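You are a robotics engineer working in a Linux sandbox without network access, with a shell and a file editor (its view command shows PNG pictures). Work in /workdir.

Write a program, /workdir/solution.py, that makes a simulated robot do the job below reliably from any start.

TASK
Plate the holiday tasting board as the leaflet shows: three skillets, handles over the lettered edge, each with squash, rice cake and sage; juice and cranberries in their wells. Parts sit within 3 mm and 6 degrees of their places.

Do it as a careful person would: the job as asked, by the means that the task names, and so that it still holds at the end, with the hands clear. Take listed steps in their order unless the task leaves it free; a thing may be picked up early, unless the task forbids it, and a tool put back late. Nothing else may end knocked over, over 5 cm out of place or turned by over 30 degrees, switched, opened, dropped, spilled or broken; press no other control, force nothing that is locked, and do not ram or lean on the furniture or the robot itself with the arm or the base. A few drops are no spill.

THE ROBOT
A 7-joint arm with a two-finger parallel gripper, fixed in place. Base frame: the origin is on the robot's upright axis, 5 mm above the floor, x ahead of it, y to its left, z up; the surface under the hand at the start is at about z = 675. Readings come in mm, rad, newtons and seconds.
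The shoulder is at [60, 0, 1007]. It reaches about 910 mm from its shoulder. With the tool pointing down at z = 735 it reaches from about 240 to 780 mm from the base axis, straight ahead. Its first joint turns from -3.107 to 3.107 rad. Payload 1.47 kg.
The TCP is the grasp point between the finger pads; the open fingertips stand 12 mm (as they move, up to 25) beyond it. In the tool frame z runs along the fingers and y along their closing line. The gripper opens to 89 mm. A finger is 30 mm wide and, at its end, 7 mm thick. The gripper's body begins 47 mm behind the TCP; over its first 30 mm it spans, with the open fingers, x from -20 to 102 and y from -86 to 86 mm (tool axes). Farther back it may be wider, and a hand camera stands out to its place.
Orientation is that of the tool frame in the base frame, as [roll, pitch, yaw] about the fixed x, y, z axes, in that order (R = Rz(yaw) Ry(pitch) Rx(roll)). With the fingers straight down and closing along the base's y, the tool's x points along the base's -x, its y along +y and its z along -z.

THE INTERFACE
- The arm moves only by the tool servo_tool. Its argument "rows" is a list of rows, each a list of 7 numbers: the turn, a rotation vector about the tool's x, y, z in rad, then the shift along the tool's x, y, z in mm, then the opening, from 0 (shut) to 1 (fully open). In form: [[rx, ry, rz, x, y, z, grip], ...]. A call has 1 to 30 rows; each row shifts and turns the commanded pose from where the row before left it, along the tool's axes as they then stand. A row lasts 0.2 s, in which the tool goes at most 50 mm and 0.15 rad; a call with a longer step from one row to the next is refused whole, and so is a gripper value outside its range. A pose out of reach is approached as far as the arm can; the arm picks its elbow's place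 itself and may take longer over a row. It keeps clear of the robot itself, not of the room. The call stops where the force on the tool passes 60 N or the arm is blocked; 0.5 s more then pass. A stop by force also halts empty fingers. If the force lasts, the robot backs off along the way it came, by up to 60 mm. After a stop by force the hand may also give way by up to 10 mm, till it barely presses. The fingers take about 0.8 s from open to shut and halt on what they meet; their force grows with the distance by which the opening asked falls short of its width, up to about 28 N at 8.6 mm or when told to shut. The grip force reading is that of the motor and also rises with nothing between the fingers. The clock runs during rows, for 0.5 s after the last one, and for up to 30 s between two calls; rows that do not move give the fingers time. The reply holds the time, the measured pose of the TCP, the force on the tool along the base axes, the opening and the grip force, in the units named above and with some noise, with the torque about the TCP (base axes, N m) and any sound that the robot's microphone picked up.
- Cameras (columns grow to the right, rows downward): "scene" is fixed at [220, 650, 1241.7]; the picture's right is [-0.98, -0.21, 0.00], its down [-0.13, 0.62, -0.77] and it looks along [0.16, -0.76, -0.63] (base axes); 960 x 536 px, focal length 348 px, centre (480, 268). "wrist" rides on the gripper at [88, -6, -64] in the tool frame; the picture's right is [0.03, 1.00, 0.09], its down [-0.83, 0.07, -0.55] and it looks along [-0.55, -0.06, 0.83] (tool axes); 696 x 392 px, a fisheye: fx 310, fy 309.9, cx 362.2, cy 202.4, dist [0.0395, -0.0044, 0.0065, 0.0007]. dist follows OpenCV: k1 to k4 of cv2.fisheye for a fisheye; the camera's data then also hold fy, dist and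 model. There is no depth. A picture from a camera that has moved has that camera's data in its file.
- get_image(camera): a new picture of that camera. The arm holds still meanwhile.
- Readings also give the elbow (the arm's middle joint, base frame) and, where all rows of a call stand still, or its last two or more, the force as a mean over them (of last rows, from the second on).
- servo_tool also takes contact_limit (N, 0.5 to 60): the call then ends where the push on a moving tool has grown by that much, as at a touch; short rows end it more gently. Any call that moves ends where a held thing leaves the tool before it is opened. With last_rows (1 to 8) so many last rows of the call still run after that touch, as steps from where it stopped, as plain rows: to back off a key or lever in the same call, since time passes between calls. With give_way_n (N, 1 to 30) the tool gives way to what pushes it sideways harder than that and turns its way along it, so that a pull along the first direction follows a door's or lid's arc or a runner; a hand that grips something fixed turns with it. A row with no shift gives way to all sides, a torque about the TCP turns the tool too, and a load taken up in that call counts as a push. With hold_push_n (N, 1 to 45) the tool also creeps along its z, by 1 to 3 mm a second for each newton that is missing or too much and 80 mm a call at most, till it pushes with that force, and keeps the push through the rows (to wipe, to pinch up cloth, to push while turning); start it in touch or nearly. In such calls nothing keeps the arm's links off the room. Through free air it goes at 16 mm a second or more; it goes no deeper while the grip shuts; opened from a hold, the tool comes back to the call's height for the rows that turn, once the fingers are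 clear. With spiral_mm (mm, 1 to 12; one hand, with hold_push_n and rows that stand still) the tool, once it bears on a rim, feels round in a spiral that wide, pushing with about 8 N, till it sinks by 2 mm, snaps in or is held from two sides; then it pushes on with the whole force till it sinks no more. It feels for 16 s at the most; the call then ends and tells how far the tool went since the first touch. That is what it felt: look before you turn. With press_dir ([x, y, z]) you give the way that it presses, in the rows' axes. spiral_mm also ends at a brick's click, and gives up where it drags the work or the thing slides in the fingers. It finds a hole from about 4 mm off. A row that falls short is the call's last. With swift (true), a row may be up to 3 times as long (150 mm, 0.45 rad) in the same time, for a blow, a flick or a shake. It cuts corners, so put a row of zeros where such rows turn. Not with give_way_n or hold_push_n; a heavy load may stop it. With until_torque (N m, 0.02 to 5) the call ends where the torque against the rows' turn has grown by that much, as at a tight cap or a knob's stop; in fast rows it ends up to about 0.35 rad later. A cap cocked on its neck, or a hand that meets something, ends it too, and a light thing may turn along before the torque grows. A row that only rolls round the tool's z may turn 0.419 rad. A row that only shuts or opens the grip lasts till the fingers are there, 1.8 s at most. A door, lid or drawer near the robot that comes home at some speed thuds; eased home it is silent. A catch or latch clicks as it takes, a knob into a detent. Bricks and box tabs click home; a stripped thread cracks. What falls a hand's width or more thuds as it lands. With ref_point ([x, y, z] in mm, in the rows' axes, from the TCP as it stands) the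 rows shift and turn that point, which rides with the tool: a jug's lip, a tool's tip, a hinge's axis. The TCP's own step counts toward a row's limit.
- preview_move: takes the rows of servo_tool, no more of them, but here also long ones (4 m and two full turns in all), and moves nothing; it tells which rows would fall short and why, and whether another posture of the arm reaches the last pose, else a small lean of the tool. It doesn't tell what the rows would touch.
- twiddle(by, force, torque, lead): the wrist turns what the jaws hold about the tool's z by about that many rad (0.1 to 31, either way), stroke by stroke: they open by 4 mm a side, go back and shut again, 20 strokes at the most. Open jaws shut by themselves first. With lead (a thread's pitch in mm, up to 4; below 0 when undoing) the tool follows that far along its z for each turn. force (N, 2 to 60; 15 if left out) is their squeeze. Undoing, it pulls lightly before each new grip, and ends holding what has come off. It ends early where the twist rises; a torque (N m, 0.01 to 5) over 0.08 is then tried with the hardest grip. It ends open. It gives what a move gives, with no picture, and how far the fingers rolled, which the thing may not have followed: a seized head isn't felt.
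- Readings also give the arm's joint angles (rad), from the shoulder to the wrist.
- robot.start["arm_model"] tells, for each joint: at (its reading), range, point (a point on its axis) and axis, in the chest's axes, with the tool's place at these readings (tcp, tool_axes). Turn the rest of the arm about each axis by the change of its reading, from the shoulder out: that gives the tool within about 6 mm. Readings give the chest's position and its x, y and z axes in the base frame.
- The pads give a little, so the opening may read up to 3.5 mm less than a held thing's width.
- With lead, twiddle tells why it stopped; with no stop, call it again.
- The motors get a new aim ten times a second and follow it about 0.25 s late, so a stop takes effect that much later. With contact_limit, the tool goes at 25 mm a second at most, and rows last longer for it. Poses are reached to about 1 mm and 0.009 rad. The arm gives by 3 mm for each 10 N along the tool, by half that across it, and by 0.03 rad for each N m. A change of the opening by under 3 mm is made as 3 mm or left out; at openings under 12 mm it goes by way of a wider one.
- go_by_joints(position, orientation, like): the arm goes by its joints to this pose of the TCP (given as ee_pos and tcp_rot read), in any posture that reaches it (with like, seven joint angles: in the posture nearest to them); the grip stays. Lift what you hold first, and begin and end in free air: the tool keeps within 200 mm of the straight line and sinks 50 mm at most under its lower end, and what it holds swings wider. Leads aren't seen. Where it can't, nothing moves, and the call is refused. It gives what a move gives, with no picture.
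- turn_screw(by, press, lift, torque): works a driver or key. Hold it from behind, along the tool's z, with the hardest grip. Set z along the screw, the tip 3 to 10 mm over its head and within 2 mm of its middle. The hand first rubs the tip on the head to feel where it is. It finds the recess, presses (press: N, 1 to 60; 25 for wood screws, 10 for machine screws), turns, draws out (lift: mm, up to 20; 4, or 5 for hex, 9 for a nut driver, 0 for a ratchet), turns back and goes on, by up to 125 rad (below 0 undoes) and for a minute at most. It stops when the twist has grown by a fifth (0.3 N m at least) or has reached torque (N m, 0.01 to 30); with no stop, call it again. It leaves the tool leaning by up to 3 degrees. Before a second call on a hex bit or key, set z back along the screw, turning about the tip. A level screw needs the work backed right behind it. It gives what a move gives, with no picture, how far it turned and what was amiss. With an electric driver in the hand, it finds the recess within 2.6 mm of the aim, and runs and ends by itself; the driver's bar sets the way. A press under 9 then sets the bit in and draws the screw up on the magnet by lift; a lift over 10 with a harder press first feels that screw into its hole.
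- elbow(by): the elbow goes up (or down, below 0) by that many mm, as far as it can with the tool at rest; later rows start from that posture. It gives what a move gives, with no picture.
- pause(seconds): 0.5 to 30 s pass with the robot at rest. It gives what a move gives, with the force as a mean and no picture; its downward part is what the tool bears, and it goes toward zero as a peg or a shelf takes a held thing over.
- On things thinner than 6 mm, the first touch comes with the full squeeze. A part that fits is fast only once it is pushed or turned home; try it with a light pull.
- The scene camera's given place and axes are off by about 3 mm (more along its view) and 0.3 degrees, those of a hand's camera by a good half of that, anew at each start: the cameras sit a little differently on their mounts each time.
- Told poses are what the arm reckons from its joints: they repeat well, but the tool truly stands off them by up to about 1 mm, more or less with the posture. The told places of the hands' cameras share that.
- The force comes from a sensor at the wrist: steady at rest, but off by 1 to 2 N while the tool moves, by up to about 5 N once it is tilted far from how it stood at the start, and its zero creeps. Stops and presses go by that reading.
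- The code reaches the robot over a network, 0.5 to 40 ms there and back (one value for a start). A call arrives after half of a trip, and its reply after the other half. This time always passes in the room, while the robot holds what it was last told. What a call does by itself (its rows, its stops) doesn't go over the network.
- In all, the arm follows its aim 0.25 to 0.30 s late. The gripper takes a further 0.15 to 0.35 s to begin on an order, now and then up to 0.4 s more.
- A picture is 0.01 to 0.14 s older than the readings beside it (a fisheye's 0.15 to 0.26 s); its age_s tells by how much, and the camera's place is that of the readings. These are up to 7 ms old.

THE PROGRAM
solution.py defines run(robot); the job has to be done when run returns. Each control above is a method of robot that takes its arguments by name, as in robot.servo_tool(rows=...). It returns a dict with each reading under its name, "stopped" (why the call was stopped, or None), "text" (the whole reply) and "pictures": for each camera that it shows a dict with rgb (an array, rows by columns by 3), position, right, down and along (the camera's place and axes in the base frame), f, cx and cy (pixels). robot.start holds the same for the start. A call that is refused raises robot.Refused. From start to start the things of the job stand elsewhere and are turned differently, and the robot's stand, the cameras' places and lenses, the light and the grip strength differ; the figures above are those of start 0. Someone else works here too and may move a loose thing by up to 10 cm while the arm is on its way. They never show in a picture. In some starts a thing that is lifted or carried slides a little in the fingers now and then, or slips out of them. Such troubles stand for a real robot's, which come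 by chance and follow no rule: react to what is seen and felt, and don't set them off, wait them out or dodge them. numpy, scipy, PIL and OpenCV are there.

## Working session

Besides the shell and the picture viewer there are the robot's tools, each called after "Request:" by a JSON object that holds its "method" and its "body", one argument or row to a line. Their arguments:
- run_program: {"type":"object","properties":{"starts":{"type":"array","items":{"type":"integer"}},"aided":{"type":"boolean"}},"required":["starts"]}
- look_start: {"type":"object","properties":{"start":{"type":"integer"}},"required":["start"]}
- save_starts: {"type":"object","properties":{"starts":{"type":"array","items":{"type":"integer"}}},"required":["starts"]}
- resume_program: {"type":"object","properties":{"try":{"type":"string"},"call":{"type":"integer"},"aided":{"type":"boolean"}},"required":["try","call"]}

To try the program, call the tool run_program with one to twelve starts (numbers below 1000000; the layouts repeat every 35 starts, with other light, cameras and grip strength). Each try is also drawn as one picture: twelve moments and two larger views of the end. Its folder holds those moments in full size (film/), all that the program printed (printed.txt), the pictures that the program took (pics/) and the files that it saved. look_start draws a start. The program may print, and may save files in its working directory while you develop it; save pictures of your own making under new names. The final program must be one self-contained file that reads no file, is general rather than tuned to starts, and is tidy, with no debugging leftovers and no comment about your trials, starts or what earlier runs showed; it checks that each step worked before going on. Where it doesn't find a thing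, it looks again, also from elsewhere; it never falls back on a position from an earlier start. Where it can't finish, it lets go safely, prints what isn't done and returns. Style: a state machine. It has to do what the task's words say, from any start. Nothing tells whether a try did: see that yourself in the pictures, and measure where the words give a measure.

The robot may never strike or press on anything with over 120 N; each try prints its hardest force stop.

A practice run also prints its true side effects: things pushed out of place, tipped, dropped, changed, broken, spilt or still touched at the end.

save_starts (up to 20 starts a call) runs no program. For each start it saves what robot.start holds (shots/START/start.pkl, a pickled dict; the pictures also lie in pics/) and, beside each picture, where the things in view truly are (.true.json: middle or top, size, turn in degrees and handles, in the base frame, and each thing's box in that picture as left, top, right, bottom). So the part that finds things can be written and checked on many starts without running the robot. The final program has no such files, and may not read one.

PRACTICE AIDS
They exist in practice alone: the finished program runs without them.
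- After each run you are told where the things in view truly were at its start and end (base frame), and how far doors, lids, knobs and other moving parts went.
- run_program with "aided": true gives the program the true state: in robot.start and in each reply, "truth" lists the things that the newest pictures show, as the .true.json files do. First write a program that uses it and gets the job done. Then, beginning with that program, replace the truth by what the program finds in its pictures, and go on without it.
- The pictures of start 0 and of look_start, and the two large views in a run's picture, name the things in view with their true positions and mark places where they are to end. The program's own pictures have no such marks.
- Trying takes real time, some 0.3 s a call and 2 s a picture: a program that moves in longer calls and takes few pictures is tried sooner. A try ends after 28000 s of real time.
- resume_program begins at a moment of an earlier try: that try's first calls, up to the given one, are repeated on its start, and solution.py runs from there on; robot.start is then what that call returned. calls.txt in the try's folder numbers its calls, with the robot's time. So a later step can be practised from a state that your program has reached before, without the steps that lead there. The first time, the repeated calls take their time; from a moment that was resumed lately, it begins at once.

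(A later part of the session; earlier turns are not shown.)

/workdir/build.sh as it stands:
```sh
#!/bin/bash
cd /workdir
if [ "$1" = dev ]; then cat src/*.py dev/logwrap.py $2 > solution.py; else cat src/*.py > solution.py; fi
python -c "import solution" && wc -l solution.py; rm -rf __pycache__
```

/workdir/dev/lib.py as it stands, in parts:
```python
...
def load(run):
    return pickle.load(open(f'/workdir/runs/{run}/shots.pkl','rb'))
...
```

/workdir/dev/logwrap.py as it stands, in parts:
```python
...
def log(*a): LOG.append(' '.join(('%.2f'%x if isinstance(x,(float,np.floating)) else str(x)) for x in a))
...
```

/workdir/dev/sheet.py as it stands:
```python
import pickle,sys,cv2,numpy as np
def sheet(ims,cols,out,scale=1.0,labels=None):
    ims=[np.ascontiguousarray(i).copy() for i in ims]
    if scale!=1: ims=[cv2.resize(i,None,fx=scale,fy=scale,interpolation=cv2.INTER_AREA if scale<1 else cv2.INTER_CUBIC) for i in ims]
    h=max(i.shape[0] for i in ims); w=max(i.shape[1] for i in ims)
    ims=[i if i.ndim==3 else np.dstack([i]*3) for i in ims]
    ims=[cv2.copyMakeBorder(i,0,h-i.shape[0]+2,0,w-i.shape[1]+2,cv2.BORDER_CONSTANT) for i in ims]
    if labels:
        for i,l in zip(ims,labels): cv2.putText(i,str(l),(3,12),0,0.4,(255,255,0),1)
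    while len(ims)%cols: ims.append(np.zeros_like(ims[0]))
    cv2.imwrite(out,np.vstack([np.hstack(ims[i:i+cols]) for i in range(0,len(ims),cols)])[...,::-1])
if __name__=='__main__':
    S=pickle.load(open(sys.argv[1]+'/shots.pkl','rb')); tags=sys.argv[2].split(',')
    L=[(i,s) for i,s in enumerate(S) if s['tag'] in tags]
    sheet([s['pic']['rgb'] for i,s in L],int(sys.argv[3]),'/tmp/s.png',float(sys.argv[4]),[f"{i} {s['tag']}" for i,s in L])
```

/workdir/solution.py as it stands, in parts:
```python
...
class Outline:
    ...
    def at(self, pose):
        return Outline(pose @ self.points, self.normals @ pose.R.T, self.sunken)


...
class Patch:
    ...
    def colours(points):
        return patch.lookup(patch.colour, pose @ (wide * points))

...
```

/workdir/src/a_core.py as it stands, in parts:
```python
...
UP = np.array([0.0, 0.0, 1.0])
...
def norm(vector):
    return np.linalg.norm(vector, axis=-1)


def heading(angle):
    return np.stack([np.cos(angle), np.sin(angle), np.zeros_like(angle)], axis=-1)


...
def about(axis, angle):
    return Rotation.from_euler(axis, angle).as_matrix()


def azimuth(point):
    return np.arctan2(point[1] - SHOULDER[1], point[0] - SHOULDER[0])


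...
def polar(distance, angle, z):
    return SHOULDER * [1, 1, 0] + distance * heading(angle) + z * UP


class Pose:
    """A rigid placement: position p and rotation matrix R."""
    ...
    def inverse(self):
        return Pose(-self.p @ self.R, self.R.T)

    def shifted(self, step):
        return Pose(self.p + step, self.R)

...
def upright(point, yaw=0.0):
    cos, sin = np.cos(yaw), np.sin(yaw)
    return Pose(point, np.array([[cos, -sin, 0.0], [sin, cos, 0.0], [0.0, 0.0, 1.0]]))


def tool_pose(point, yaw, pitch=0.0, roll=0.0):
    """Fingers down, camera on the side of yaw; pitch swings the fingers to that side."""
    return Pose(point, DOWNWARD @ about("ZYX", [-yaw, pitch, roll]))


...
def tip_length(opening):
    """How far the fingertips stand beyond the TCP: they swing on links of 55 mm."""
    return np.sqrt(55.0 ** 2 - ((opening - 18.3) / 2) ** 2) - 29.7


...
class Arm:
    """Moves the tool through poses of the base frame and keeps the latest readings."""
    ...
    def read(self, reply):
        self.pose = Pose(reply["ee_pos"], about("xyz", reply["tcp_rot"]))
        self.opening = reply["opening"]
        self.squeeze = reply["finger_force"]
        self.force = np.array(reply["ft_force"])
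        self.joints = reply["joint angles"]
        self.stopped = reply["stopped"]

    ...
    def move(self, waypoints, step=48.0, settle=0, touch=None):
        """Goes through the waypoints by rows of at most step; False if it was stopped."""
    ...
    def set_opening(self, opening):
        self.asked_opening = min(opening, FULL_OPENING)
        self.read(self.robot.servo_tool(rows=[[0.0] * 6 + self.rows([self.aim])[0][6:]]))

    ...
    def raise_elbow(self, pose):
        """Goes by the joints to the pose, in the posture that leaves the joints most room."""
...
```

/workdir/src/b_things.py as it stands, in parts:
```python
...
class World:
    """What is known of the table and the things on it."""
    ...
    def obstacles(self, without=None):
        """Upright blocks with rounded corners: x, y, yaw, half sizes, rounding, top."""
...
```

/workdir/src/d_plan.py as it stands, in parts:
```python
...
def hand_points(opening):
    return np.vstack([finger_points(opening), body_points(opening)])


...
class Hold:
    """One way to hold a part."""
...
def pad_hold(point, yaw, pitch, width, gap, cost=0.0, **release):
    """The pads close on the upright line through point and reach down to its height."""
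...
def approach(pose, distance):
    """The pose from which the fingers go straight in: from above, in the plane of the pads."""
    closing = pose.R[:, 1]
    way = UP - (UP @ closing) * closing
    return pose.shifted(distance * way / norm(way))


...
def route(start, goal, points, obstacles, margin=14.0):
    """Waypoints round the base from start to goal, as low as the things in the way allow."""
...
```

Request:
{"method": "run_program", "body": {
  "starts": [2,3],
  "aided": true
}}

```text
start 2: the program ran to its end; ended at 503 s after 449 calls; force stops 0; side effects: none; picture: runs/012_start2/film.png
truly, at the start (base frame, mm): tasting board middle [582.0, -128.0, 713.0], turned 175.0 degrees; mini skillet middle [410.0, -370.0, 713.0], turned -48.0 degrees; small juice bottle middle [505.0, -652.0, 744.0], turned -18.0 degrees; squash slice middle [495.0, 95.0, 713.0], turned -79.0 degrees; rice cake middle [527.0, 182.0, 715.0], turned -161.0 degrees; sage tip middle [555.0, 260.0, 715.0], turned -68.0 degrees; mini skillet middle [540.0, -413.0, 713.0], turned -23.0 degrees; small juice bottle middle [526.0, -549.0, 744.0], turned 152.0 degrees; squash slice middle [580.0, 79.0, 713.0], turned 42.0 degrees; rice cake middle [619.0, 141.0, 715.0], turned -14.0 degrees; sage tip middle [637.0, 234.0, 715.0], turned -60.0 degrees; mini skillet middle [665.0, -401.0, 713.0], turned 172.0 degrees; small juice bottle middle [411.0, -554.0, 744.0], turned 28.0 degrees; squash slice middle [651.0, 67.0, 713.0], turned 9.0 degrees; rice cake middle [696.0, 112.0, 715.0], turned -175.0 degrees; sage tip middle [718.0, 207.0, 715.0], turned -52.0 degrees
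truly, at the end (base frame, mm): tasting board middle [582.0, -128.0, 713.0], turned 175.0 degrees; mini skillet middle [696.0, -85.0, 726.0], turned 175.0 degrees; small juice bottle middle [709.0, -201.0, 758.0], turned -7.0 degrees; squash slice middle [495.0, 95.0, 713.0], turned -79.0 degrees; rice cake middle [527.0, 182.0, 715.0], turned -161.0 degrees; sage tip middle [555.0, 260.0, 715.0], turned -68.0 degrees; mini skillet middle [586.0, -75.0, 726.0], turned 174.0 degrees; small juice bottle middle [642.0, -195.0, 758.0], turned 156.0 degrees; squash slice middle [580.0, 79.0, 713.0], turned 42.0 degrees; rice cake middle [619.0, 141.0, 715.0], turned -14.0 degrees; sage tip middle [637.0, 234.0, 715.0], turned -60.0 degrees; mini skillet middle [477.0, -64.0, 726.0], turned 175.0 degrees; small juice bottle middle [576.0, -189.0, 758.0], turned 33.0 degrees; squash slice middle [651.0, 67.0, 713.0], turned 9.0 degrees; rice cake middle [696.0, 112.0, 715.0], turned -175.0 degrees; sage tip middle [718.0, 207.0, 715.0], turned -52.0 degrees
SEARCH: the squash is not where it was
SEARCH: the squash is not where it was
SEARCH: the squash is not where it was
SEARCH: the squash is not where it was
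SEARCH: the squash is not where it was
SEARCH: the squash is not where it was
SEARCH: the squash is not where it was
SEARCH: the squash is not where it was
SEARCH: the squash is not where it was
SEARCH: the squash is not where it was
SEARCH: the squash is not where it was
SEARCH: the squash is not where it was
SEARCH: the squash is not where it was
SEARCH: the squash is not where it was
SEARCH: the squash is not where it was
SEARCH: the squash is not where it was
SEARCH: the squash is not where it was
SEARCH: the squash is not where it was
SEARCH: the squash is not where it was
SEARCH: the squash is not where it was
SEARCH: the squash is not where it was
SEARCH: the squash is not where it was
SEARCH: the squash is not where it was
SEARCH: the squash is not where it was
SEARCH: the juice bottle is not where it was
SEARCH: the juice bottle is not where it was
Not done: squash 1, squash 2, squash 3, rice cake 1, rice cake 2, rice cake 3, sage 1, sage 2, sage 3

start 3: the program ran to its end; ended at 1146 s after 906 calls; force stops 0; side effects: tb tray was pushed out of place; tb board hangs over the edge; picture: runs/012_start3/film.png
truly, at the start (base frame, mm): tasting board middle [487.0, -75.0, 676.0], turned 9.0 degrees; mini skillet middle [330.0, -379.0, 676.0], turned 29.0 degrees; small juice bottle middle [415.0, -481.0, 705.0], turned 105.0 degrees; squash slice middle [500.0, 205.0, 677.0], turned -180.0 degrees; rice cake middle [515.0, 276.0, 679.0], turned -117.0 degrees; sage tip middle [539.0, 365.0, 678.0], turned -67.0 degrees; mini skillet middle [452.0, -328.0, 676.0], turned -1.0 degrees; small juice bottle middle [727.0, -447.0, 705.0], turned -40.0 degrees; squash slice middle [574.0, 192.0, 677.0], turned 166.0 degrees; rice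 cake middle [598.0, 248.0, 679.0], turned -69.0 degrees; sage tip middle [612.0, 342.0, 678.0], turned -59.0 degrees; mini skillet middle [581.0, -335.0, 676.0], turned 1.0 degrees; small juice bottle middle [507.0, -420.0, 705.0], turned 5.0 degrees; squash slice middle [634.0, 180.0, 677.0], turned 141.0 degrees; rice cake middle [652.0, 255.0, 679.0], turned -74.0 degrees; sage tip middle [685.0, 320.0, 678.0], turned -51.0 degrees
truly, at the end (base frame, mm): tasting board middle [474.0, 164.0, 676.0], turned 8.0 degrees; mini skillet middle [480.0, 112.0, 689.0], turned 5.0 degrees; small juice bottle middle [466.0, 220.0, 718.0], turned 113.0 degrees; squash slice middle [375.0, 121.0, 690.0], turned 178.0 degrees; rice cake middle [375.0, 121.0, 706.0], turned -104.0 degrees; sage tip middle [375.0, 122.0, 724.0], turned 8.0 degrees; mini skillet middle [586.0, 125.0, 689.0], turned 8.0 degrees; small juice bottle middle [403.0, 212.0, 718.0], turned -32.0 degrees; squash slice middle [479.0, 136.0, 690.0], turned -166.0 degrees; rice cake middle [480.0, 135.0, 706.0], turned -57.0 degrees; sage tip middle [479.0, 135.0, 724.0], turned 7.0 degrees; mini skillet middle [379.0, 100.0, 689.0], turned 15.0 degrees; small juice bottle middle [547.0, -304.0, 682.0], turned -12.0 degrees; squash slice middle [583.0, 149.0, 690.0], turned -131.0 degrees; rice cake middle [636.0, 402.0, 679.0], turned -54.0 degrees; sage tip middle [655.0, 482.0, 678.0], turned -50.0 degrees
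SEARCH: the squash is not where it was
SEARCH: the squash is not where it was
SEARCH: the rice cake is not where it was
GRASP: the fingers did not get hold of the rice cake
GRASP: the fingers did not get hold of the rice cake
GRASP: the fingers did not get hold of the rice cake
GRASP: the fingers did not get hold of the rice cake
GRASP: the fingers did not get hold of the rice cake
GRASP: the fingers did not get hold of the rice cake
GRASP: the fingers did not get hold of the rice cake
CARRY: the hand did not get there: stopped in row 5: the held thing left the tool; the commanded pose is now the measured one
SEARCH: the juice bottle is not where it was
SEARCH: the juice bottle is not where it was
SEARCH: the juice bottle is not where it was
SEARCH: the juice bottle is not where it was
SEARCH: the juice bottle is not where it was
SEARCH: the juice bottle is not where it was
SEARCH: the juice bottle is not where it was
SEARCH: the juice bottle is not where it was
Not done: rice cake 3, sage 3, juice bottle 3
```

```bash
cd /workdir && wc -l src/*.py; cut -c1-170 runs/012_start3/log.txt | head -110
```

```text
  257 src/a_core.py
  193 src/b_things.py
  437 src/c_vision.py
  242 src/d_plan.py
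  432 src/e_job.py
 1561 total
SURVEY call 0 shot 0 
    go_by_joints [ 0.6 -0.2  0.   2.3  0.   0.8 -0. ]
    find_table 666.13
    find_board 0.67 [488.2 -70.9 686.1] 9.00 332.80
CALIBRATE call 22 shot 7 
    calibrate 5 [487.9 -74.9 685.6] 9.52 331.17 [ 1.8  1.8 -0. ] [3.4 2.8 0.5] 0.37
    stop 45 stopped in row 9: the force on the tool changed by as much as was aske [533.  -45.1 712. ] [-0.1  0.1  0.3]
    calibrate 5 [487.9 -74.9 686.7] 9.54 331.03 [ 1.7  2.2 -0.9] [3.8 3.  0.3] 0.37
TAKE_STOCK call 46 shot 13 
    measure_tall 83.59
    find_leaflet 0.98 [728.9 -44.1 665.3] -12.93 440.00
    juice bottle [ 413.9 -478.9  665.3] [ 1.1 -2.1  0.7]  tilt 0
    juice bottle [ 505.9 -418.9  665.3] [ 1.1 -1.1  0.7]  tilt 0
    juice bottle [ 721.9 -444.9  665.3] [ 5.1 -2.1  0.7]  tilt 0
    skillet [ 451.9 -304.9  665.3] [ 0.5 -0.5  0.7] -1 tilt 0
    skillet [ 581.9 -310.9  665.3] [-1.3 -1.5  0.7] 1 tilt 0
    skillet [ 319.9 -358.9  665.3] [-0.8 -0.3  0.7] 1 tilt 0
    cranberry pot [ 567.9 -466.9  665.3] -
    squash [499.9 205.1 668.5] [ 0.1 -0.1  1.5]  tilt 0
    squash [573.9 193.1 668.5] [ 0.1 -1.1  1.5]  tilt 0
    squash [633.9 181.1 668.5] [ 0.1 -1.1  1.5]  tilt 0
    sage [611.9 343.1 668.5] [ 0.1 -1.1  0.3] 1 tilt 0
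    sage [683.9 321.1 668.5] [ 1.1 -1.1  0.3] 1 tilt 0
    sage [537.9 367.1 668.5] [ 1.1 -2.1  0.3] -1 tilt 0
    rice cake [513.9 277.1 668.5] [ 1.1 -1.1  1.5]  tilt 0
    rice cake [649.9 257.1 668.5] [ 2.1 -2.1  1.5]  tilt 0
    rice cake [597.9 249.1 668.5] [ 0.1 -1.1  1.5]  tilt 0
CHOOSE call 46 shot 13 
LOOK call 46 shot 13 skillet
    go_by_joints [-0.5 -0.1 -0.   2.4  0.   0.7 -0. ]
    seen [ 581.4 -310.5  665.3] true [-0.8 -2.   0.7] 0 tilt 0 r 645 cost 1.34 [-0.9  0.2  0. ] [-0.9  0.2  0. ] 0
GRASP call 51 shot 14 skillet
    grip 8.90 17.90 18.40
    width 17.90 17.90 ask 8.90 N 18.10
CARRY call 57 shot 14 skillet
    board_stayed False 208 0.05 [-0.6 -1.6  0. ] 0.83
    inhand [  1.8  -7.9 -42.1] -1 tilt 20 17.90 18.50
FIND_BOARD call 59 shot 15 skillet
    board_stayed False 344 0.04 [-0.3 -1.5  0. ] 0.26
    find_moved_board 0.44 [470.9   2.1 686.7] -5.96
    board_stayed True 328 0.87 [ 0.4 -0.2  0. ] -0.03
SET_DOWN call 64 shot 17 skillet
    lower [-0.1  0.1 -1.7] 18.40
CHECK call 68 shot 17 skillet
    RESULT skillet True 0.41 0.17 [-0.1 -0.4  0. ] true [-0.4 -1.4  0.1] 0 tilt 0
CHOOSE call 72 shot 18 
LOOK call 72 shot 18 skillet
    seen [ 319.4 -358.3  665.3] true [-0.3 -1.   0.7] 0 tilt 0 r 510 cost 2.04 [-0.1  0.3  0. ] [-1.4  0.3  0. ] 1
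GRASP call 75 shot 19 skillet
    grip 8.90 17.90 17.10
    width 17.90 17.90 ask 8.90 N 17.30
CARRY call 81 shot 19 skillet
    board_stayed False 91 0.09 [ 1.4 -4.5  0. ] -1.37
    inhand [ -1.6  -7.8 -40.7] 1 tilt 20 17.90 18.00
FIND_BOARD call 83 shot 20 skillet
    board_stayed False 304 0.07 [-0.8  1.6  0. ] -0.08
    find_moved_board 0.50 [492.7  98.  686.7] -9.84
    board_stayed True 322 0.94 [-0.  -0.1  0. ] -0.08
SET_DOWN call 88 shot 22 skillet
    stop 90 stopped in row 5: the force on the tool changed by as much as was aske [476.5   2.3 725.6] [-0.3  0.4 -0.1]
    lower [0.2 1.2 8.4] 17.80
    lower [-0.3  0.2 -1. ] 17.50
CHECK call 95 shot 22 skillet
    RESULT skillet True 0.09 0.25 [-0.1  0.1  0. ] true [-0.1 -1.4  0.1] 0 tilt 0
CHOOSE call 99 shot 23 
LOOK call 99 shot 23 skillet
    seen [ 463.4 -303.3  665.3] true [-1.3 -1.7  0.7] 0 tilt 0 r 536 cost 2.59 [-1.   0.1 -0. ] [-1.7  0.2  0. ] 2
GRASP call 102 shot 24 skillet
    grip 8.90 17.90 18.10
    width 17.90 17.90 ask 8.90 N 18.90
CARRY call 108 shot 24 skillet
    board_stayed False 72 0.10 [2.2 3.2 0. ] 0.40
    inhand [ -0.1  -8.3 -42. ] -1 tilt 20 17.90 18.50
FIND_BOARD call 110 shot 25 skillet
    board_stayed False 244 0.06 [-0.4 -0.1  0. ] 0.56
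    find_moved_board 0.47 [473.9 165.1 686.7] 7.66
    board_stayed True 205 0.93 [-0.3  0.5  0. ] 0.02
SET_DOWN call 115 shot 27 skillet
    stop 117 stopped in row 10: the force on the tool changed by as much as was ask [591.5  83.9 716.3] [-1.1  2.5 -0.5]
    lower [-0.2  0.8 -0.3] 18.50
CHECK call 119 shot 27 skillet
    RESULT skillet True 0.54 0.13 [-0.  -0.5  0. ] true [ 0.1 -2.1  0.1] 0 tilt 0
CHOOSE call 123 shot 28 
LOOK call 123 shot 28 squash
SEARCH call 126 shot 29 squash
    find_stray [510.2 305.9 671. ]
CHOOSE call 132 shot 31 
LOOK call 132 shot 31 squash
    seen [510.3 304.9 671. ] true [ 0.7  0.1 -1. ]  tilt 0 r 544 cost 3.84 [1. 0. 0.] [0.8 0.  0. ] 0
GRASP call 135 shot 32 squash
    grip 49.21 49.70 1.20
    grip 48.85 49.70 1.80
    width 49.76 49.70 ask 48.85 N 2.00
CARRY call 143 shot 32 squash
    board_stayed True 88 0.92 [-1.1 -0.9  0. ] -0.31
    inhand [ 1.2  0.1 -1.8]  tilt 0 49.70 1.60
SET_DOWN call 145 shot 33 squash
    lower [ 0.4 -0.6  0.4] 1.50
CHECK call 149 shot 33 squash
    RESULT squash True 1.10 0.00 [ 0.9 -0.7  0. ] true [ 1.4 -0.2 -0.8]  tilt 0
CHOOSE call 153 shot 34 
LOOK call 153 shot 34 squash
    seen [583.7 316.6 668.5] true [0.3 0.4 1.5]  tilt 0 r 612 cost 3.50 [0.5 0.  0. ] [0.9 0.  0. ] 1
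GRASP call 156 shot 35 squash
    grip 49.21 49.70 1.40
    width 49.76 49.70 ask 49.21 N 1.20
CARRY call 162 shot 35 squash
    board_stayed True 165 0.93 [-1.3 -0.6  0. ] -0.16
    inhand [0.7 0.6 1.2]  tilt 0 49.70 1.60
SET_DOWN call 164 shot 36 squash
```

View /workdir/runs/012_start3/film.png

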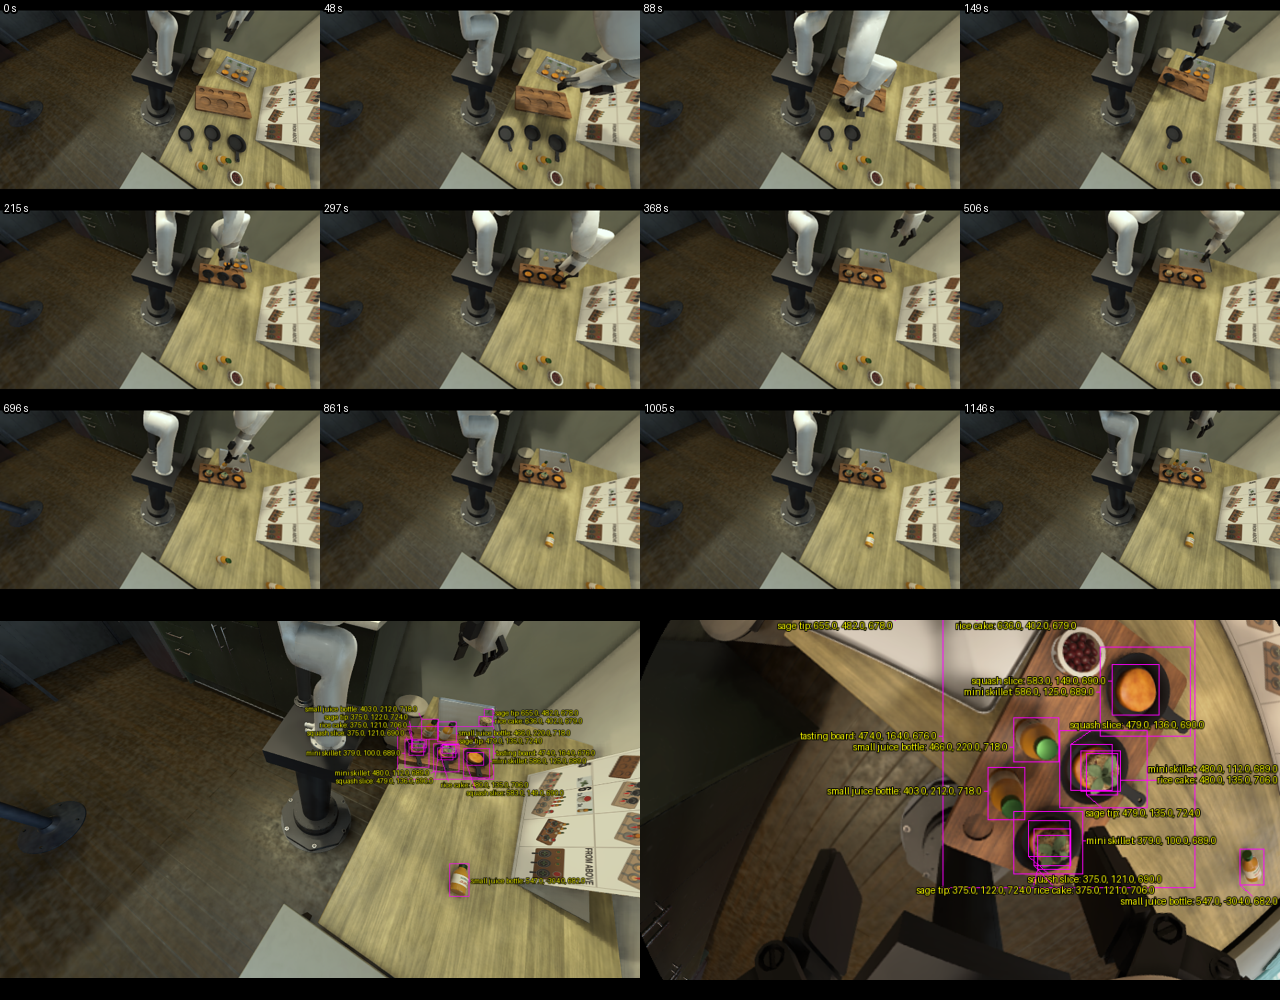

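```bash
cd /workdir && cat > dev/show.py <<'EOF'
import pickle,sys
sys.path.insert(0,'/workdir/dev')
from sheet import sheet
# usage: show.py run:shot,shot run:shot ... [cols scale]
ims=[];lab=[];A=[a for a in sys.argv[1:] if ':' in a];B=[a for a in sys.argv[1:] if ':' not in a]
for a in A:
    r,ix=a.split(':'); S=pickle.load(open(f'/workdir/runs/{r}/shots.pkl','rb'))
    for i in map(int,ix.split(',')): ims.append(S[i]['pic']['rgb']); lab.append(f"{r} {i} {S[i]['tag']} {S[i].get('kind')}")
sheet(ims,int(B[0]) if B else 3,'/tmp/s.png',float(B[1]) if B else 0.7,lab)
EOF
python dev/show.py 012_start3:15,16,17 012_start2:22,23,24; python - <<'EOF'
import pickle
S=pickle.load(open('/workdir/runs/012_start3/shots.pkl','rb'))
for i in (15,16,17,20,21,22,25,26,27): print(i,S[i]['tag'],S[i]['p'],[(t['tilt'],t['foot_top_z']) for t in S[i]['truth'] if 'skillet' in t['name']])
print(S[0]['truth'][1])
EOF
grep -E "inhand|width|RESULT|lower" runs/012_start2/log.txt | cut -c1-150; grep -n -B8 -A3 "did not get hold" runs/012_start3/log.txt | head -24 | cut -c1-170;  grep -n -B8 -A3 "left the tool" runs/012_start3/log.txt | head -14| cut -c1-170; grep RESULT runs/012_start3/log.txt
```

```text
15 find_board [434.4 -64.8 926.5] [(0, [666.0, 686.0]), (0, [666.0, 686.0]), (76, [783.0, 918.0])]
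16 find_board [416.4   1.4 926.4] [(0, [666.0, 686.0]), (0, [666.0, 686.0]), (76, [783.0, 918.0])]
17 check [365.3  17.7 829.7] [(0, [666.0, 686.0]), (0, [666.0, 686.0]), (0, [679.0, 699.0])]
20 find_board [4.161e+02 3.000e-01 9.262e+02] [(71, [783.0, 916.0]), (0, [666.0, 686.0]), (0, [679.0, 699.0])]
21 find_board [439.9  85.7 926.7] [(70, [783.0, 916.0]), (0, [666.0, 686.0]), (0, [679.0, 699.0])]
22 check [494.2 105.9 830.1] [(0, [679.0, 699.0]), (0, [666.0, 686.0]), (0, [679.0, 699.0])]
25 find_board [440.6  85.5 926.1] [(0, [679.0, 699.0]), (77, [782.0, 920.0]), (0, [679.0, 699.0])]
26 find_board [423.7 143.9 926.6] [(0, [679.0, 699.0]), (77, [782.0, 920.0]), (0, [679.0, 699.0])]
27 check [578.5 184.3 830.1] [(0, [679.0, 699.0]), (0, [679.0, 699.0]), (0, [679.0, 699.0])]
{'name': 'mini skillet', 'centre': [330.0, -379.0, 676.0], 'size': [88.0, 134.0, 20.0], 'yaw': 29.0, 'tilt': 0, 'foot_top_z': [666.0, 686.0]}
    width 18.71 18.80 ask 9.71 N 22.70
    inhand [ 0.5  0.3 -0.8] 0 tilt 0 18.80 22.80
    lower [ 0.2 -0.8  0.3] 22.70
    RESULT skillet True 0.81 0.32 [-0.3 -0.8  0. ] true [ 0.1 -0.2 -0.5] 0 tilt 0
    width 18.71 18.80 ask 9.71 N 22.50
    inhand [-0.3  0.4 -0.1] 0 tilt 0 18.80 22.30
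    lower [-0.3 -0.5 -0.5] 21.90
    RESULT skillet True 1.04 0.26 [-1.  -0.1  0. ] true [-0.5 -0.5 -0.5] -1 tilt 0
    width 18.71 18.80 ask 9.71 N 24.50
    inhand [ 0.8  0.5 -0.1] 0 tilt 0 18.80 24.00
    lower [ 0.4  0.2 -0.3] 24.40
    RESULT skillet True 0.69 0.49 [0.6 0.4 0. ] true [ 0.8  0.2 -0.5] 0 tilt 0
    width 54.61 54.40 ask 53.63 N 2.60
    inhand - 54.40 2.20
    lower [ 0.5  0.4 -1.1] 2.30
    RESULT cranberry pot True 0.67 0.00 [ 0.6 -0.3  0. ] true -
    width 20.87 21.20 ask 11.87 N 23.80
    inhand [ 1.3  0.  -0.7]  tilt 0 21.20 24.00
    lower [-0.  -0.   0.5] 24.00
    RESULT juice bottle False 0.28 0.00 [-0.3 -0.   0. ] true [ 0.5 -0.9 -0.5]  tilt 0
    width 20.87 21.20 ask 11.87 N 23.20
    inhand [ 0.8 -0.2 -1.1]  tilt 0 21.20 23.20
    lower [ 0.3 -0.5  1. ] 23.30
    RESULT juice bottle True 0.90 0.00 [ 0.2 -0.9  0. ] true [ 0.5 -0.9 -0.5]  tilt 0
    width 20.87 20.80 ask 11.87 N 24.10
    inhand [0.8 0.1 0.1]  tilt 1 20.80 24.40
    lower [ 0.6 -0.3  0.6] 24.10
    RESULT juice bottle False 0.63 0.00 [ 0.6 -0.2 -0. ] true [ 1.5  0.3 -0.5]  tilt 0
    width 20.87 20.80 ask 11.87 N 24.00
    inhand [ 0.8 -0.1 -3.5]  tilt 0 20.80 24.80
    lower [ 0.2 -0.2  2.9] 24.40
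    RESULT juice bottle True 0.78 0.00 [-0.1 -0.8  0. ] true [ 0.5 -0.7 -0.5]  tilt 0
    width 20.87 20.80 ask 11.87 N 27.30
    inhand [ 1.4 -0.9  0.4]  tilt 0 20.80 27.90
    lower [ 0.4  0.1 -0.2] 27.20
    RESULT juice bottle True 0.77 0.00 [ 0.4 -0.6  0. ] true [ 1.5 -0.5 -0.5]  tilt 0
160-CHOOSE call 242 shot 49 
161-LOOK call 242 shot 49 rice cake
162-SEARCH call 245 shot 50 rice cake
163-    find_stray [635.3 399.9 679.7]
164-CHOOSE call 251 shot 52 
165-LOOK call 251 shot 52 rice cake
166-    seen [635.1 401.5 679.7] true [ 0.9  0.5 -9.7]  tilt 0 r 701 cost 0.61 [-0.1  0.1 -0. ] [0.1 0.1 0. ] 2
167-GRASP call 254 shot 53 rice cake
168:  !! Setback('the fingers did not get hold of the rice cake')
169-CHOOSE call 274 shot 53 
170-LOOK call 274 shot 53 rice cake
171-    seen [635.1 402.  679.7] true [ 0.9 -0.  -9.7]  tilt 0 r 701 cost 0.66 [-0.6  0.1  0. ] [-0.1  0.1  0. ] 2
172-GRASP call 278 shot 54 rice cake
173:  !! Setback('the fingers did not get hold of the rice cake')
174-CHOOSE call 298 shot 54 
175-LOOK call 298 shot 54 rice cake
176-    seen [635.8 401.7 679.7] true [ 0.2  0.3 -9.7]  tilt 0 r 702 cost 0.69 [ 0.4  0.1 -0. ] [0.6 0.1 0. ] 2
177-GRASP call 302 shot 55 rice cake
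178:  !! Setback('the fingers did not get hold of the rice cake')
179-CHOOSE call 322 shot 55 
180-LOOK call 322 shot 55 rice cake
181-    seen [636.2 401.7 679.7] true [-0.2  0.3 -9.7]  tilt 0 r 702 cost 0.94 [1.  0.1 0. ] [1.2 0.1 0. ] 2
182-GRASP call 326 shot 56 rice cake
183:  !! Setback('the fingers did not get hold of the rice cake')
141-    stop 215 stopped in row 10: the force on the tool changed by as much as was ask [373.9 121.5 730.1] [-0.2 -0.2  1. ]
142-    lower [ 0.3  0.3 -2.2] 1.60
143-CHECK call 217 shot 45 rice cake
144-    RESULT rice cake True 0.55 0.00 [0.5 0.2 0. ] true [ 1.4 -0.2 -1.4]  tilt 0
145-CHOOSE call 221 shot 46 
146-LOOK call 221 shot 46 rice cake
147-    seen [586.3 378.7 668.5] true [ 1.7 -0.7  1.5]  tilt 0 r 648 cost 0.04 [-0.1  0.   0. ] [0.1 0.  0. ] 1
148-GRASP call 224 shot 47 rice cake
149:    stop 229 stopped in row 1: the held thing left the tool; the commanded pose is  [586.2 378.4 702.6] [-0.3  0.   0.8]
150-    grip 38.03 38.70 1.40
151-    width 39.31 38.70 ask 38.03 N 1.40
152-CARRY call 232 shot 47 rice cake
--
254-    RESULT juice bottle True 1.75 0.00 [-1.3 -1.2  0. ] true [-0.6 -1.1  0.1]  tilt 0
    RESULT skillet True 0.41 0.17 [-0.1 -0.4  0. ] true [-0.4 -1.4  0.1] 0 tilt 0
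    RESULT skillet True 0.09 0.25 [-0.1  0.1  0. ] true [-0.1 -1.4  0.1] 0 tilt 0
    RESULT skillet True 0.54 0.13 [-0.  -0.5  0. ] true [ 0.1 -2.1  0.1] 0 tilt 0
    RESULT squash True 1.10 0.00 [ 0.9 -0.7  0. ] true [ 1.4 -0.2 -0.8]  tilt 0
    RESULT squash True 0.71 0.00 [0.7 0.  0. ] true [ 0.8  0.7 -0.8]  tilt 0
    RESULT squash True 0.28 0.00 [ 0.2 -0.2  0. ] true [ 0.2 -0.4 -0.8]  tilt 0
    RESULT rice cake True 0.55 0.00 [0.5 0.2 0. ] true [ 1.4 -0.2 -1.4]  tilt 0
    RESULT rice cake True 1.31 0.00 [ 1.3 -0.3  0. ] true [ 1.8 -0.3 -1.4]  tilt 0
    RESULT sage True 0.70 0.78 [0.4 0.5 0. ] true [ 1.4  0.8 -2.5] 0 tilt 0
    RESULT sage True 0.97 0.24 [ 0.1 -1.   0. ] true [ 0.8 -0.3 -2.5] -1 tilt 0
    RESULT cranberry pot True 0.24 0.00 [-0.2  0.   0. ] true -
    RESULT juice bottle True 1.75 0.00 [-1.3 -1.2  0. ] true [-0.6 -1.1  0.1]  tilt 0
    RESULT juice bottle True 1.49 0.00 [-1.4  0.6  0. ] true [-0.8 -0.6  0.1]  tilt 0
```

View /tmp/s.png

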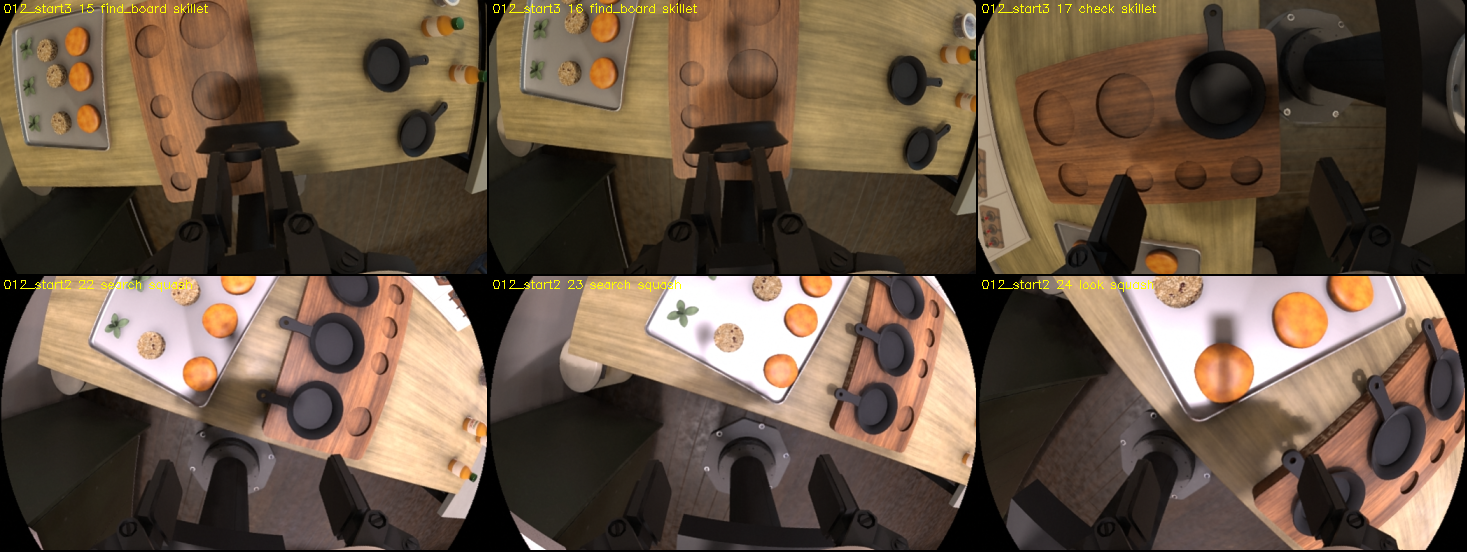

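```bash
cd /workdir
cat > dev/exp_skillet.py <<'EOF'

np.set_printoptions(precision=2,suppress=True,linewidth=200)
def run(robot):
    arm=Arm(robot); W=World(); T0=robot.start['truth']; b=T0[0]
    W.wide=b['size'][0]/320; W.tall=T0[2]['size'][2]/86; W.table=b['foot_top_z'][0]
    def truth():
        t=[t for t in robot.get_image(camera='scene')['truth'] if 'skillet' in t['name']][WHICH]
        return upright([*t['centre'][:2],W.table],np.radians(t['yaw']))@Pose([0,21.8*W.wide,0]),t
    P,t=truth(); az=azimuth(P.p)
    arm.raise_elbow(tool_pose(polar(480,az,W.table+250),az))
    def mean():
        o=robot.pause(seconds=0.6); return np.array(o['ft_force']),np.array(o['ft_torque'])
    for name,a1,a2,a3 in TESTS:
        P,t=truth()
        if name=='h': h=pad_hold(np.array([0,-a1*W.wide,a2]),np.pi/2,a3,17.3*W.wide,14)
        else:
            angle=np.radians(a1); R=tool_pose([0,0,0],angle+np.pi/2,0,a3).R
            wall=(30+0.5*a2)*W.wide*heading(angle)+a2*W.tall*UP
            h=Hold(Pose(wall-tip_length(6)*R[:,2],R),5.7,16,0)
        pick=P@h.tool; arm.set_opening(h.width+h.gap)
        arm.move(route(arm.aim,approach(pick,35),hand_points(40),W.obstacles()),settle=1); f0,t0=mean()
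        ok=arm.move([pick],step=5,touch=4,settle=1); e=arm.pose.p-pick.p
        arm.set_opening(0); w,sq=arm.opening,arm.squeeze; at=arm.aim
        arm.move([at.shifted(30*UP)],step=10,settle=3); f1,t1=mean(); _,t=truth()
        arm.move([at.shifted(70*UP),at.shifted(25*UP),at.shifted(70*UP),at.shifted(25*UP),at.shifted(50*UP)],settle=5); _,t2=truth()
        print(name,a1,a2,a3,ok,e.round(1),'w',w,sq,'dF',(f1-f0)[2].round(2),'dT',(t1-t0),'tilt',t['tilt'],t2['tilt'])
        arm.move([at.shifted(10*UP)],step=8); arm.move([at],step=3,touch=6); arm.set_opening(arm.opening+14); arm.move([approach(arm.aim,40)],step=15)
WHICH=1
TESTS=[('h',65,10,0.15),('h',63,10,0),('h',58,10,0),('h',58,3,0),('h',58,3,0.3),('h',50,2,0.5),('h',46,2,0.6),('r',0,11,0.68),('r',0,11,0.55),('r',0,11,0.35),('r',0,11,0.0),('r',0,8,0.68)]
EOF
cat src/a_core.py src/b_things.py src/d_plan.py dev/exp_skillet.py > solution.py
```

```text
(no output)
```

Request:
{"method": "run_program", "body": {
  "starts": [3],
  "aided": true
}}

```text
start 3: the program ran to its end; ended at 227 s after 182 calls; force stops 0; side effects: the hand isn't clear of tb skillet2; picture: runs/013_start3/film.png
truly, at the start (base frame, mm): tasting board middle [487.0, -75.0, 676.0], turned 9.0 degrees; mini skillet middle [330.0, -379.0, 676.0], turned 29.0 degrees; small juice bottle middle [415.0, -481.0, 705.0], turned 105.0 degrees; squash slice middle [500.0, 205.0, 677.0], turned -180.0 degrees; rice cake middle [515.0, 276.0, 679.0], turned -117.0 degrees; sage tip middle [539.0, 365.0, 678.0], turned -67.0 degrees; mini skillet middle [452.0, -328.0, 676.0], turned -1.0 degrees; small juice bottle middle [727.0, -447.0, 705.0], turned -40.0 degrees; squash slice middle [574.0, 192.0, 677.0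], turned 166.0 degrees; rice cake middle [598.0, 248.0, 679.0], turned -69.0 degrees; sage tip middle [612.0, 342.0, 678.0], turned -59.0 degrees; mini skillet middle [581.0, -335.0, 676.0], turned 1.0 degrees; small juice bottle middle [507.0, -420.0, 705.0], turned 5.0 degrees; squash slice middle [634.0, 180.0, 677.0], turned 141.0 degrees; rice cake middle [652.0, 255.0, 679.0], turned -74.0 degrees; sage tip middle [685.0, 320.0, 678.0], turned -51.0 degrees
truly, at the end (base frame, mm): tasting board middle [487.0, -75.0, 676.0], turned 9.0 degrees; mini skillet middle [330.0, -379.0, 676.0], turned 29.0 degrees; small juice bottle middle [415.0, -481.0, 705.0], turned 105.0 degrees; squash slice middle [500.0, 205.0, 677.0], turned -180.0 degrees; mini skillet middle [450.0, -325.0, 676.0], turned 0.0 degrees; small juice bottle middle [727.0, -447.0, 705.0], turned -40.0 degrees; squash slice middle [574.0, 192.0, 677.0], turned 166.0 degrees; mini skillet middle [581.0, -335.0, 676.0], turned 1.0 degrees; small juice bottle middle [507.0, -420.0, 705.0], turned 5.0 degrees; squash slice middle [634.0, 180.0, 677.0], turned 141.0 degrees; cranberry pot middle [568.0, -469.0, 681.0], turned -96.0 degrees; leaflet middle [816.0, -69.0, 802.0], turned -103.0 degrees
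h 65 10 0.15 True [-0.3  0.5  0.1] w 17.9 20.9 dF -0.3 dT [ 0.02 -0.02  0.01] tilt 16 27
h 63 10 0 True [-0.3 -0.2  0. ] w 17.9 21.1 dF -1.6 dT [-0.11  0.04  0.  ] tilt 0 0
h 58 10 0 True [ 0.3 -0.1 -0.2] w 17.9 21.0 dF -2.0 dT [-0.12 -0.04 -0.02] tilt 0 0
h 58 3 0 True [ 0.   0.1 -0.8] w 17.6 20.9 dF -1.6 dT [-0.08 -0.04  0.  ] tilt 9 9
h 58 3 0.3 True [-0.2  0.1 -0.3] w 17.6 20.4 dF -1.6 dT [-0.1   0.03  0.02] tilt 0 0
h 50 2 0.5 False [ 0.1 -0.4  6.5] w 17.6 20.6 dF -1.8 dT [-0.08 -0.01 -0.02] tilt 0 0
h 46 2 0.6 False [0.1 0.1 7.2] w 17.6 21.2 dF -1.6 dT [-0.1  -0.05 -0.01] tilt 0 0
r 0 11 0.68 True [-0.4 -1.2  0.7] w 5.6 20.8 dF -1.8 dT [-0.02 -0.07  0.01] tilt 4 4
r 0 11 0.55 True [-0.3 -0.2  0.2] w 6.8 20.8 dF -1.5 dT [ 0.02 -0.1   0.  ] tilt 12 11
r 0 11 0.35 True [ 0.4 -0.2 -0.2] w 8.8 21.3 dF -1.9 dT [ 0.01 -0.05  0.02] tilt 22 22
r 0 11 0.0 True [ 0.  -0.4  0.8] w 12.0 20.9 dF 1.5 dT [0.01 0.08 0.01] tilt 24 42
r 0 8 0.68 False [ 2.5 -0.4  2.4] w 5.6 20.0 dF -1.7 dT [ 0.   -0.07  0.03] tilt 4 5
```

```bash
cd /workdir && cat > dev/exp_skillet.py <<'EOF'

np.set_printoptions(precision=2,suppress=True,linewidth=200)
def run(robot):
    arm=Arm(robot); W=World(); T0=robot.start['truth']; b=T0[0]
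    W.wide=b['size'][0]/320; W.tall=T0[2]['size'][2]/86; W.table=b['foot_top_z'][0]
    def truth():
        t=[t for t in robot.get_image(camera='wrist')['truth'] if 'skillet' in t['name']]; t=min(t,key=lambda t:norm(np.array(t['centre'])-C))
        return upright([*t['centre'][:2],W.table],np.radians(t['yaw']))@Pose([0,21.8*W.wide,0]),t
    C=np.array([t for t in T0 if 'skillet' in t['name']][1]['centre']); az=azimuth(C)
    arm.raise_elbow(tool_pose(polar(480,az,W.table+250),az))
    def mean():
        o=robot.pause(seconds=1.0); return np.array(o['ft_force']),np.array(o['ft_torque'])
    for a1,a2,a3 in TESTS:
        P,t=truth()
        h=pad_hold(np.array([0,-a1*W.wide,a2]),np.pi/2,a3,17.3*W.wide,14)
        pick=P@h.tool; arm.set_opening(h.width+h.gap)
        arm.move(route(arm.aim,approach(pick,35),hand_points(40),W.obstacles()))
        ok=arm.move([pick],step=5,touch=4,settle=1); e=arm.pose.p-pick.p
        arm.set_opening(0); w,sq=arm.opening,arm.squeeze; at=arm.aim
        arm.move([at.shifted(40*UP)],step=10,settle=3); _,t=truth()
        arm.move([at.shifted(8*UP)],step=8); arm.move([at],step=3,touch=6); arm.set_opening(h.width+h.gap); arm.move([at],step=3,touch=6); f0,t0=mean(); arm.set_opening(0)
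        piv=Pose(P@np.array([0,-a1*W.wide,17]),P.R); out=[]
        for ang in (0.04,0.08,0.12,0.16):
            arm.move([piv@Pose(R=about('x',-ang))@piv.inverse()@at]); f1,t1=mean()
            out.append((t1-t0+np.cross((arm.pose.p-piv.p)/1e3,f1-f0))@P.R[:,0])
        print(a1,a2,a3,ok,e[2].round(1),'w',w,'tilt',t['tilt'],np.array(out))
        arm.move([at]); arm.set_opening(arm.opening+14); arm.move([approach(arm.aim,40)],step=15)
TESTS=[(63,10,0),(65,10,0.15),(58,10,0),(66,10,0),(70,10,0),(58,10,0.15),(61,10,0.15),(59,10,0.3),(63,10,0.3),(67,10,0.3),(59,9,0.5),(66,9,0.5),(60,10,-0.15),(64,10,-0.15),(62,10,-0.3),(66,9,-0.5),(63,10,0),(65,10,0.15)]
EOF
cat src/a_core.py src/b_things.py src/d_plan.py dev/exp_skillet.py > solution.py
```

```text
(no output)
```

Request:
{"method": "run_program", "body": {
  "starts": [3],
  "aided": true
}}

```text
start 3: the program ran to its end; ended at 512 s after 433 calls; force stops 0; side effects: none; picture: runs/014_start3/film.png
truly, at the start (base frame, mm): tasting board middle [487.0, -75.0, 676.0], turned 9.0 degrees; mini skillet middle [330.0, -379.0, 676.0], turned 29.0 degrees; small juice bottle middle [415.0, -481.0, 705.0], turned 105.0 degrees; squash slice middle [500.0, 205.0, 677.0], turned -180.0 degrees; rice cake middle [515.0, 276.0, 679.0], turned -117.0 degrees; sage tip middle [539.0, 365.0, 678.0], turned -67.0 degrees; mini skillet middle [452.0, -328.0, 676.0], turned -1.0 degrees; small juice bottle middle [727.0, -447.0, 705.0], turned -40.0 degrees; squash slice middle [574.0, 192.0, 677.0], turned 166.0 degrees; rice cake middle [598.0, 248.0, 679.0], turned -69.0 degrees; sage tip middle [612.0, 342.0, 678.0], turned -59.0 degrees; mini skillet middle [581.0, -335.0, 676.0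], turned 1.0 degrees; small juice bottle middle [507.0, -420.0, 705.0], turned 5.0 degrees; squash slice middle [634.0, 180.0, 677.0], turned 141.0 degrees; rice cake middle [652.0, 255.0, 679.0], turned -74.0 degrees; sage tip middle [685.0, 320.0, 678.0], turned -51.0 degrees
truly, at the end (base frame, mm): tasting board middle [487.0, -75.0, 676.0], turned 9.0 degrees; mini skillet middle [330.0, -379.0, 676.0], turned 29.0 degrees; small juice bottle middle [415.0, -481.0, 705.0], turned 105.0 degrees; mini skillet middle [442.0, -321.0, 676.0], turned -2.0 degrees; small juice bottle middle [727.0, -447.0, 705.0], turned -40.0 degrees; mini skillet middle [581.0, -335.0, 676.0], turned 1.0 degrees; small juice bottle middle [507.0, -420.0, 705.0], turned 5.0 degrees; cranberry pot middle [568.0, -469.0, 681.0], turned -96.0 degrees
63 10 0 True -0.7 w 17.9 tilt 0 [0.04 0.01 0.08 0.03]
65 10 0.15 True -0.3 w 17.9 tilt 22 [ 0.01 -0.13 -0.12 -0.1 ]
58 10 0 True -0.1 w 17.9 tilt 0 [-0.01  0.03 -0.06  0.03]
66 10 0 True 0.0 w 17.9 tilt 0 [0.12 0.09 0.08 0.05]
70 10 0 True 0.9 w 17.9 tilt 0 [0.12 0.11 0.01 0.1 ]
58 10 0.15 True -0.2 w 17.9 tilt 0 [ 0.05 -0.09 -0.07 -0.09]
61 10 0.15 True 0.3 w 17.9 tilt 15 [ 0.01 -0.02 -0.01 -0.03]
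59 10 0.3 True 0.3 w 17.9 tilt 10 [0.04 0.39 0.67 0.62]
63 10 0.3 True -4.0 w 17.9 tilt 0 [0.11 0.14 0.09 0.08]
67 10 0.3 True -2.2 w 17.9 tilt 0 [0.08 0.02 0.01 0.02]
59 9 0.5 True -2.0 w 17.6 tilt 0 [0.05 0.16 0.38 0.7 ]
66 9 0.5 True -0.9 w 17.9 tilt 1 [0.05 0.09 0.12 0.05]
60 10 -0.15 True 0.5 w 17.9 tilt 21 [0.03 0.01 0.06 0.05]
64 10 -0.15 True 1.6 w 17.9 tilt 22 [ 0.02 -0.02  0.04  0.04]
62 10 -0.3 True 0.6 w 17.9 tilt 1 [0.15 0.11 0.05 0.03]
66 9 -0.5 True 0.6 w 17.9 tilt 0 [ 0.05  0.03  0.07 -0.03]
63 10 0 True 0.1 w 17.9 tilt 0 [0.   0.02 0.01 0.02]
65 10 0.15 True 1.0 w 17.9 tilt 22 [-0.04 -0.1  -0.1  -0.09]
```

```bash
cd /workdir && python - <<'EOF'
p='/workdir/dev/exp_skillet.py'; s=open(p).read()
a=s.index("        arm.move([at.shifted(8*UP)]"); 
s=s[:a]+'''        tl=[t['tilt']]
        for amp in (45,90,140):
            if tl[-1]>12: break
            up=(at.R.T@UP*amp).tolist(); dn=[-v for v in up]
            arm.read(robot.servo_tool(rows=[[0,0,0,*up,0],[0,0,0,*dn,0]]*2+[[0]*7]*2,swift=True)); tl.append(truth()[1]['tilt'])
        print(a1,a2,a3,e[2].round(1),'w',w,'tilt',tl)
        arm.move([at.shifted(8*UP)],step=8,settle=2); arm.aim=arm.pose; arm.move([at],step=3,touch=6); arm.set_opening(arm.opening+14); arm.move([approach(arm.aim,40)],step=15,settle=2); arm.aim=arm.pose
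TESTS=[(66,z,0.15) for z in (11.5,13,14.5,16)]+[(66,z,0.08) for z in (10,12,14,16)]+[(66,z,0) for z in (7,10,12,14,16,18)]+[(66,z,0.3) for z in (6,8,10,12,14)]+[(68,z,0.5) for z in (3,6,9,12)]+[(72,z,0.75) for z in (3,6,9)]
'''
open(p,'w').write(s)
EOF
cat src/a_core.py src/b_things.py src/d_plan.py dev/exp_skillet.py > solution.py
```

```text
(no output)
```

Request:
{"method": "run_program", "body": {
  "starts": [3],
  "aided": true
}}

```text
start 3: the program crashed; ended at 137 s after 108 calls; force stops 1, the hardest at 197 N; side effects: none; picture: runs/015_start3/film.png
truly, at the start (base frame, mm): tasting board middle [487.0, -75.0, 676.0], turned 9.0 degrees; mini skillet middle [330.0, -379.0, 676.0], turned 29.0 degrees; small juice bottle middle [415.0, -481.0, 705.0], turned 105.0 degrees; squash slice middle [500.0, 205.0, 677.0], turned -180.0 degrees; rice cake middle [515.0, 276.0, 679.0], turned -117.0 degrees; sage tip middle [539.0, 365.0, 678.0], turned -67.0 degrees; mini skillet middle [452.0, -328.0, 676.0], turned -1.0 degrees; small juice bottle middle [727.0, -447.0, 705.0], turned -40.0 degrees; squash slice middle [574.0, 192.0, 677.0], turned 166.0 degrees; rice cake middle [598.0, 248.0, 679.0], turned -69.0 degrees; sage tip middle [612.0, 342.0, 678.0], turned -59.0 degrees; mini skillet middle [581.0, -335.0, 676.0], turned 1.0 degrees; small juice bottle middle [507.0, -420.0, 705.0], turned 5.0 degrees; squash slice middle [634.0, 180.0, 677.0], turned 141.0 degrees; rice cake middle [652.0, 255.0, 679.0], turned -74.0 degrees; sage tip middle [685.0, 320.0, 678.0], turned -51.0 degrees
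truly, at the end (base frame, mm): 
66 11.5 0.15 0.4 w 17.9 tilt [21]
66 13 0.15 0.1 w 17.9 tilt [22]
66 14.5 0.15 0.2 w 17.9 tilt [22]
66 16 0.15 -0.4 w 17.9 tilt [21]
66 10 0.08 -0.3 w 17.9 tilt [4, 4, 4, 3]
66 12 0.08 -0.1 w 17.9 tilt [21]
66 14 0.08 -0.1 w 17.9 tilt [22]
66 16 0.08 0.1 w 0.0 tilt [0, 0, 0, 180]
Traceback (most recent call last):
  File "solution.py", line 712, in run
    arm.move([at.shifted(40*UP)],step=10,settle=3); _,t=truth()
                                                        ~~~~~^^
  File "solution.py", line 699, in truth
    t=[t for t in robot.get_image(camera='wrist')['truth'] if 'skillet' in t['name']]; t=min(t,key=lambda t:norm(np.array(t['centre'])-C))
                                                                                         ~~~^^^^^^^^^^^^^^^^^^^^^^^^^^^^^^^^^^^^^^^^^^^^^^
ValueError: min() iterable argument is empty
```

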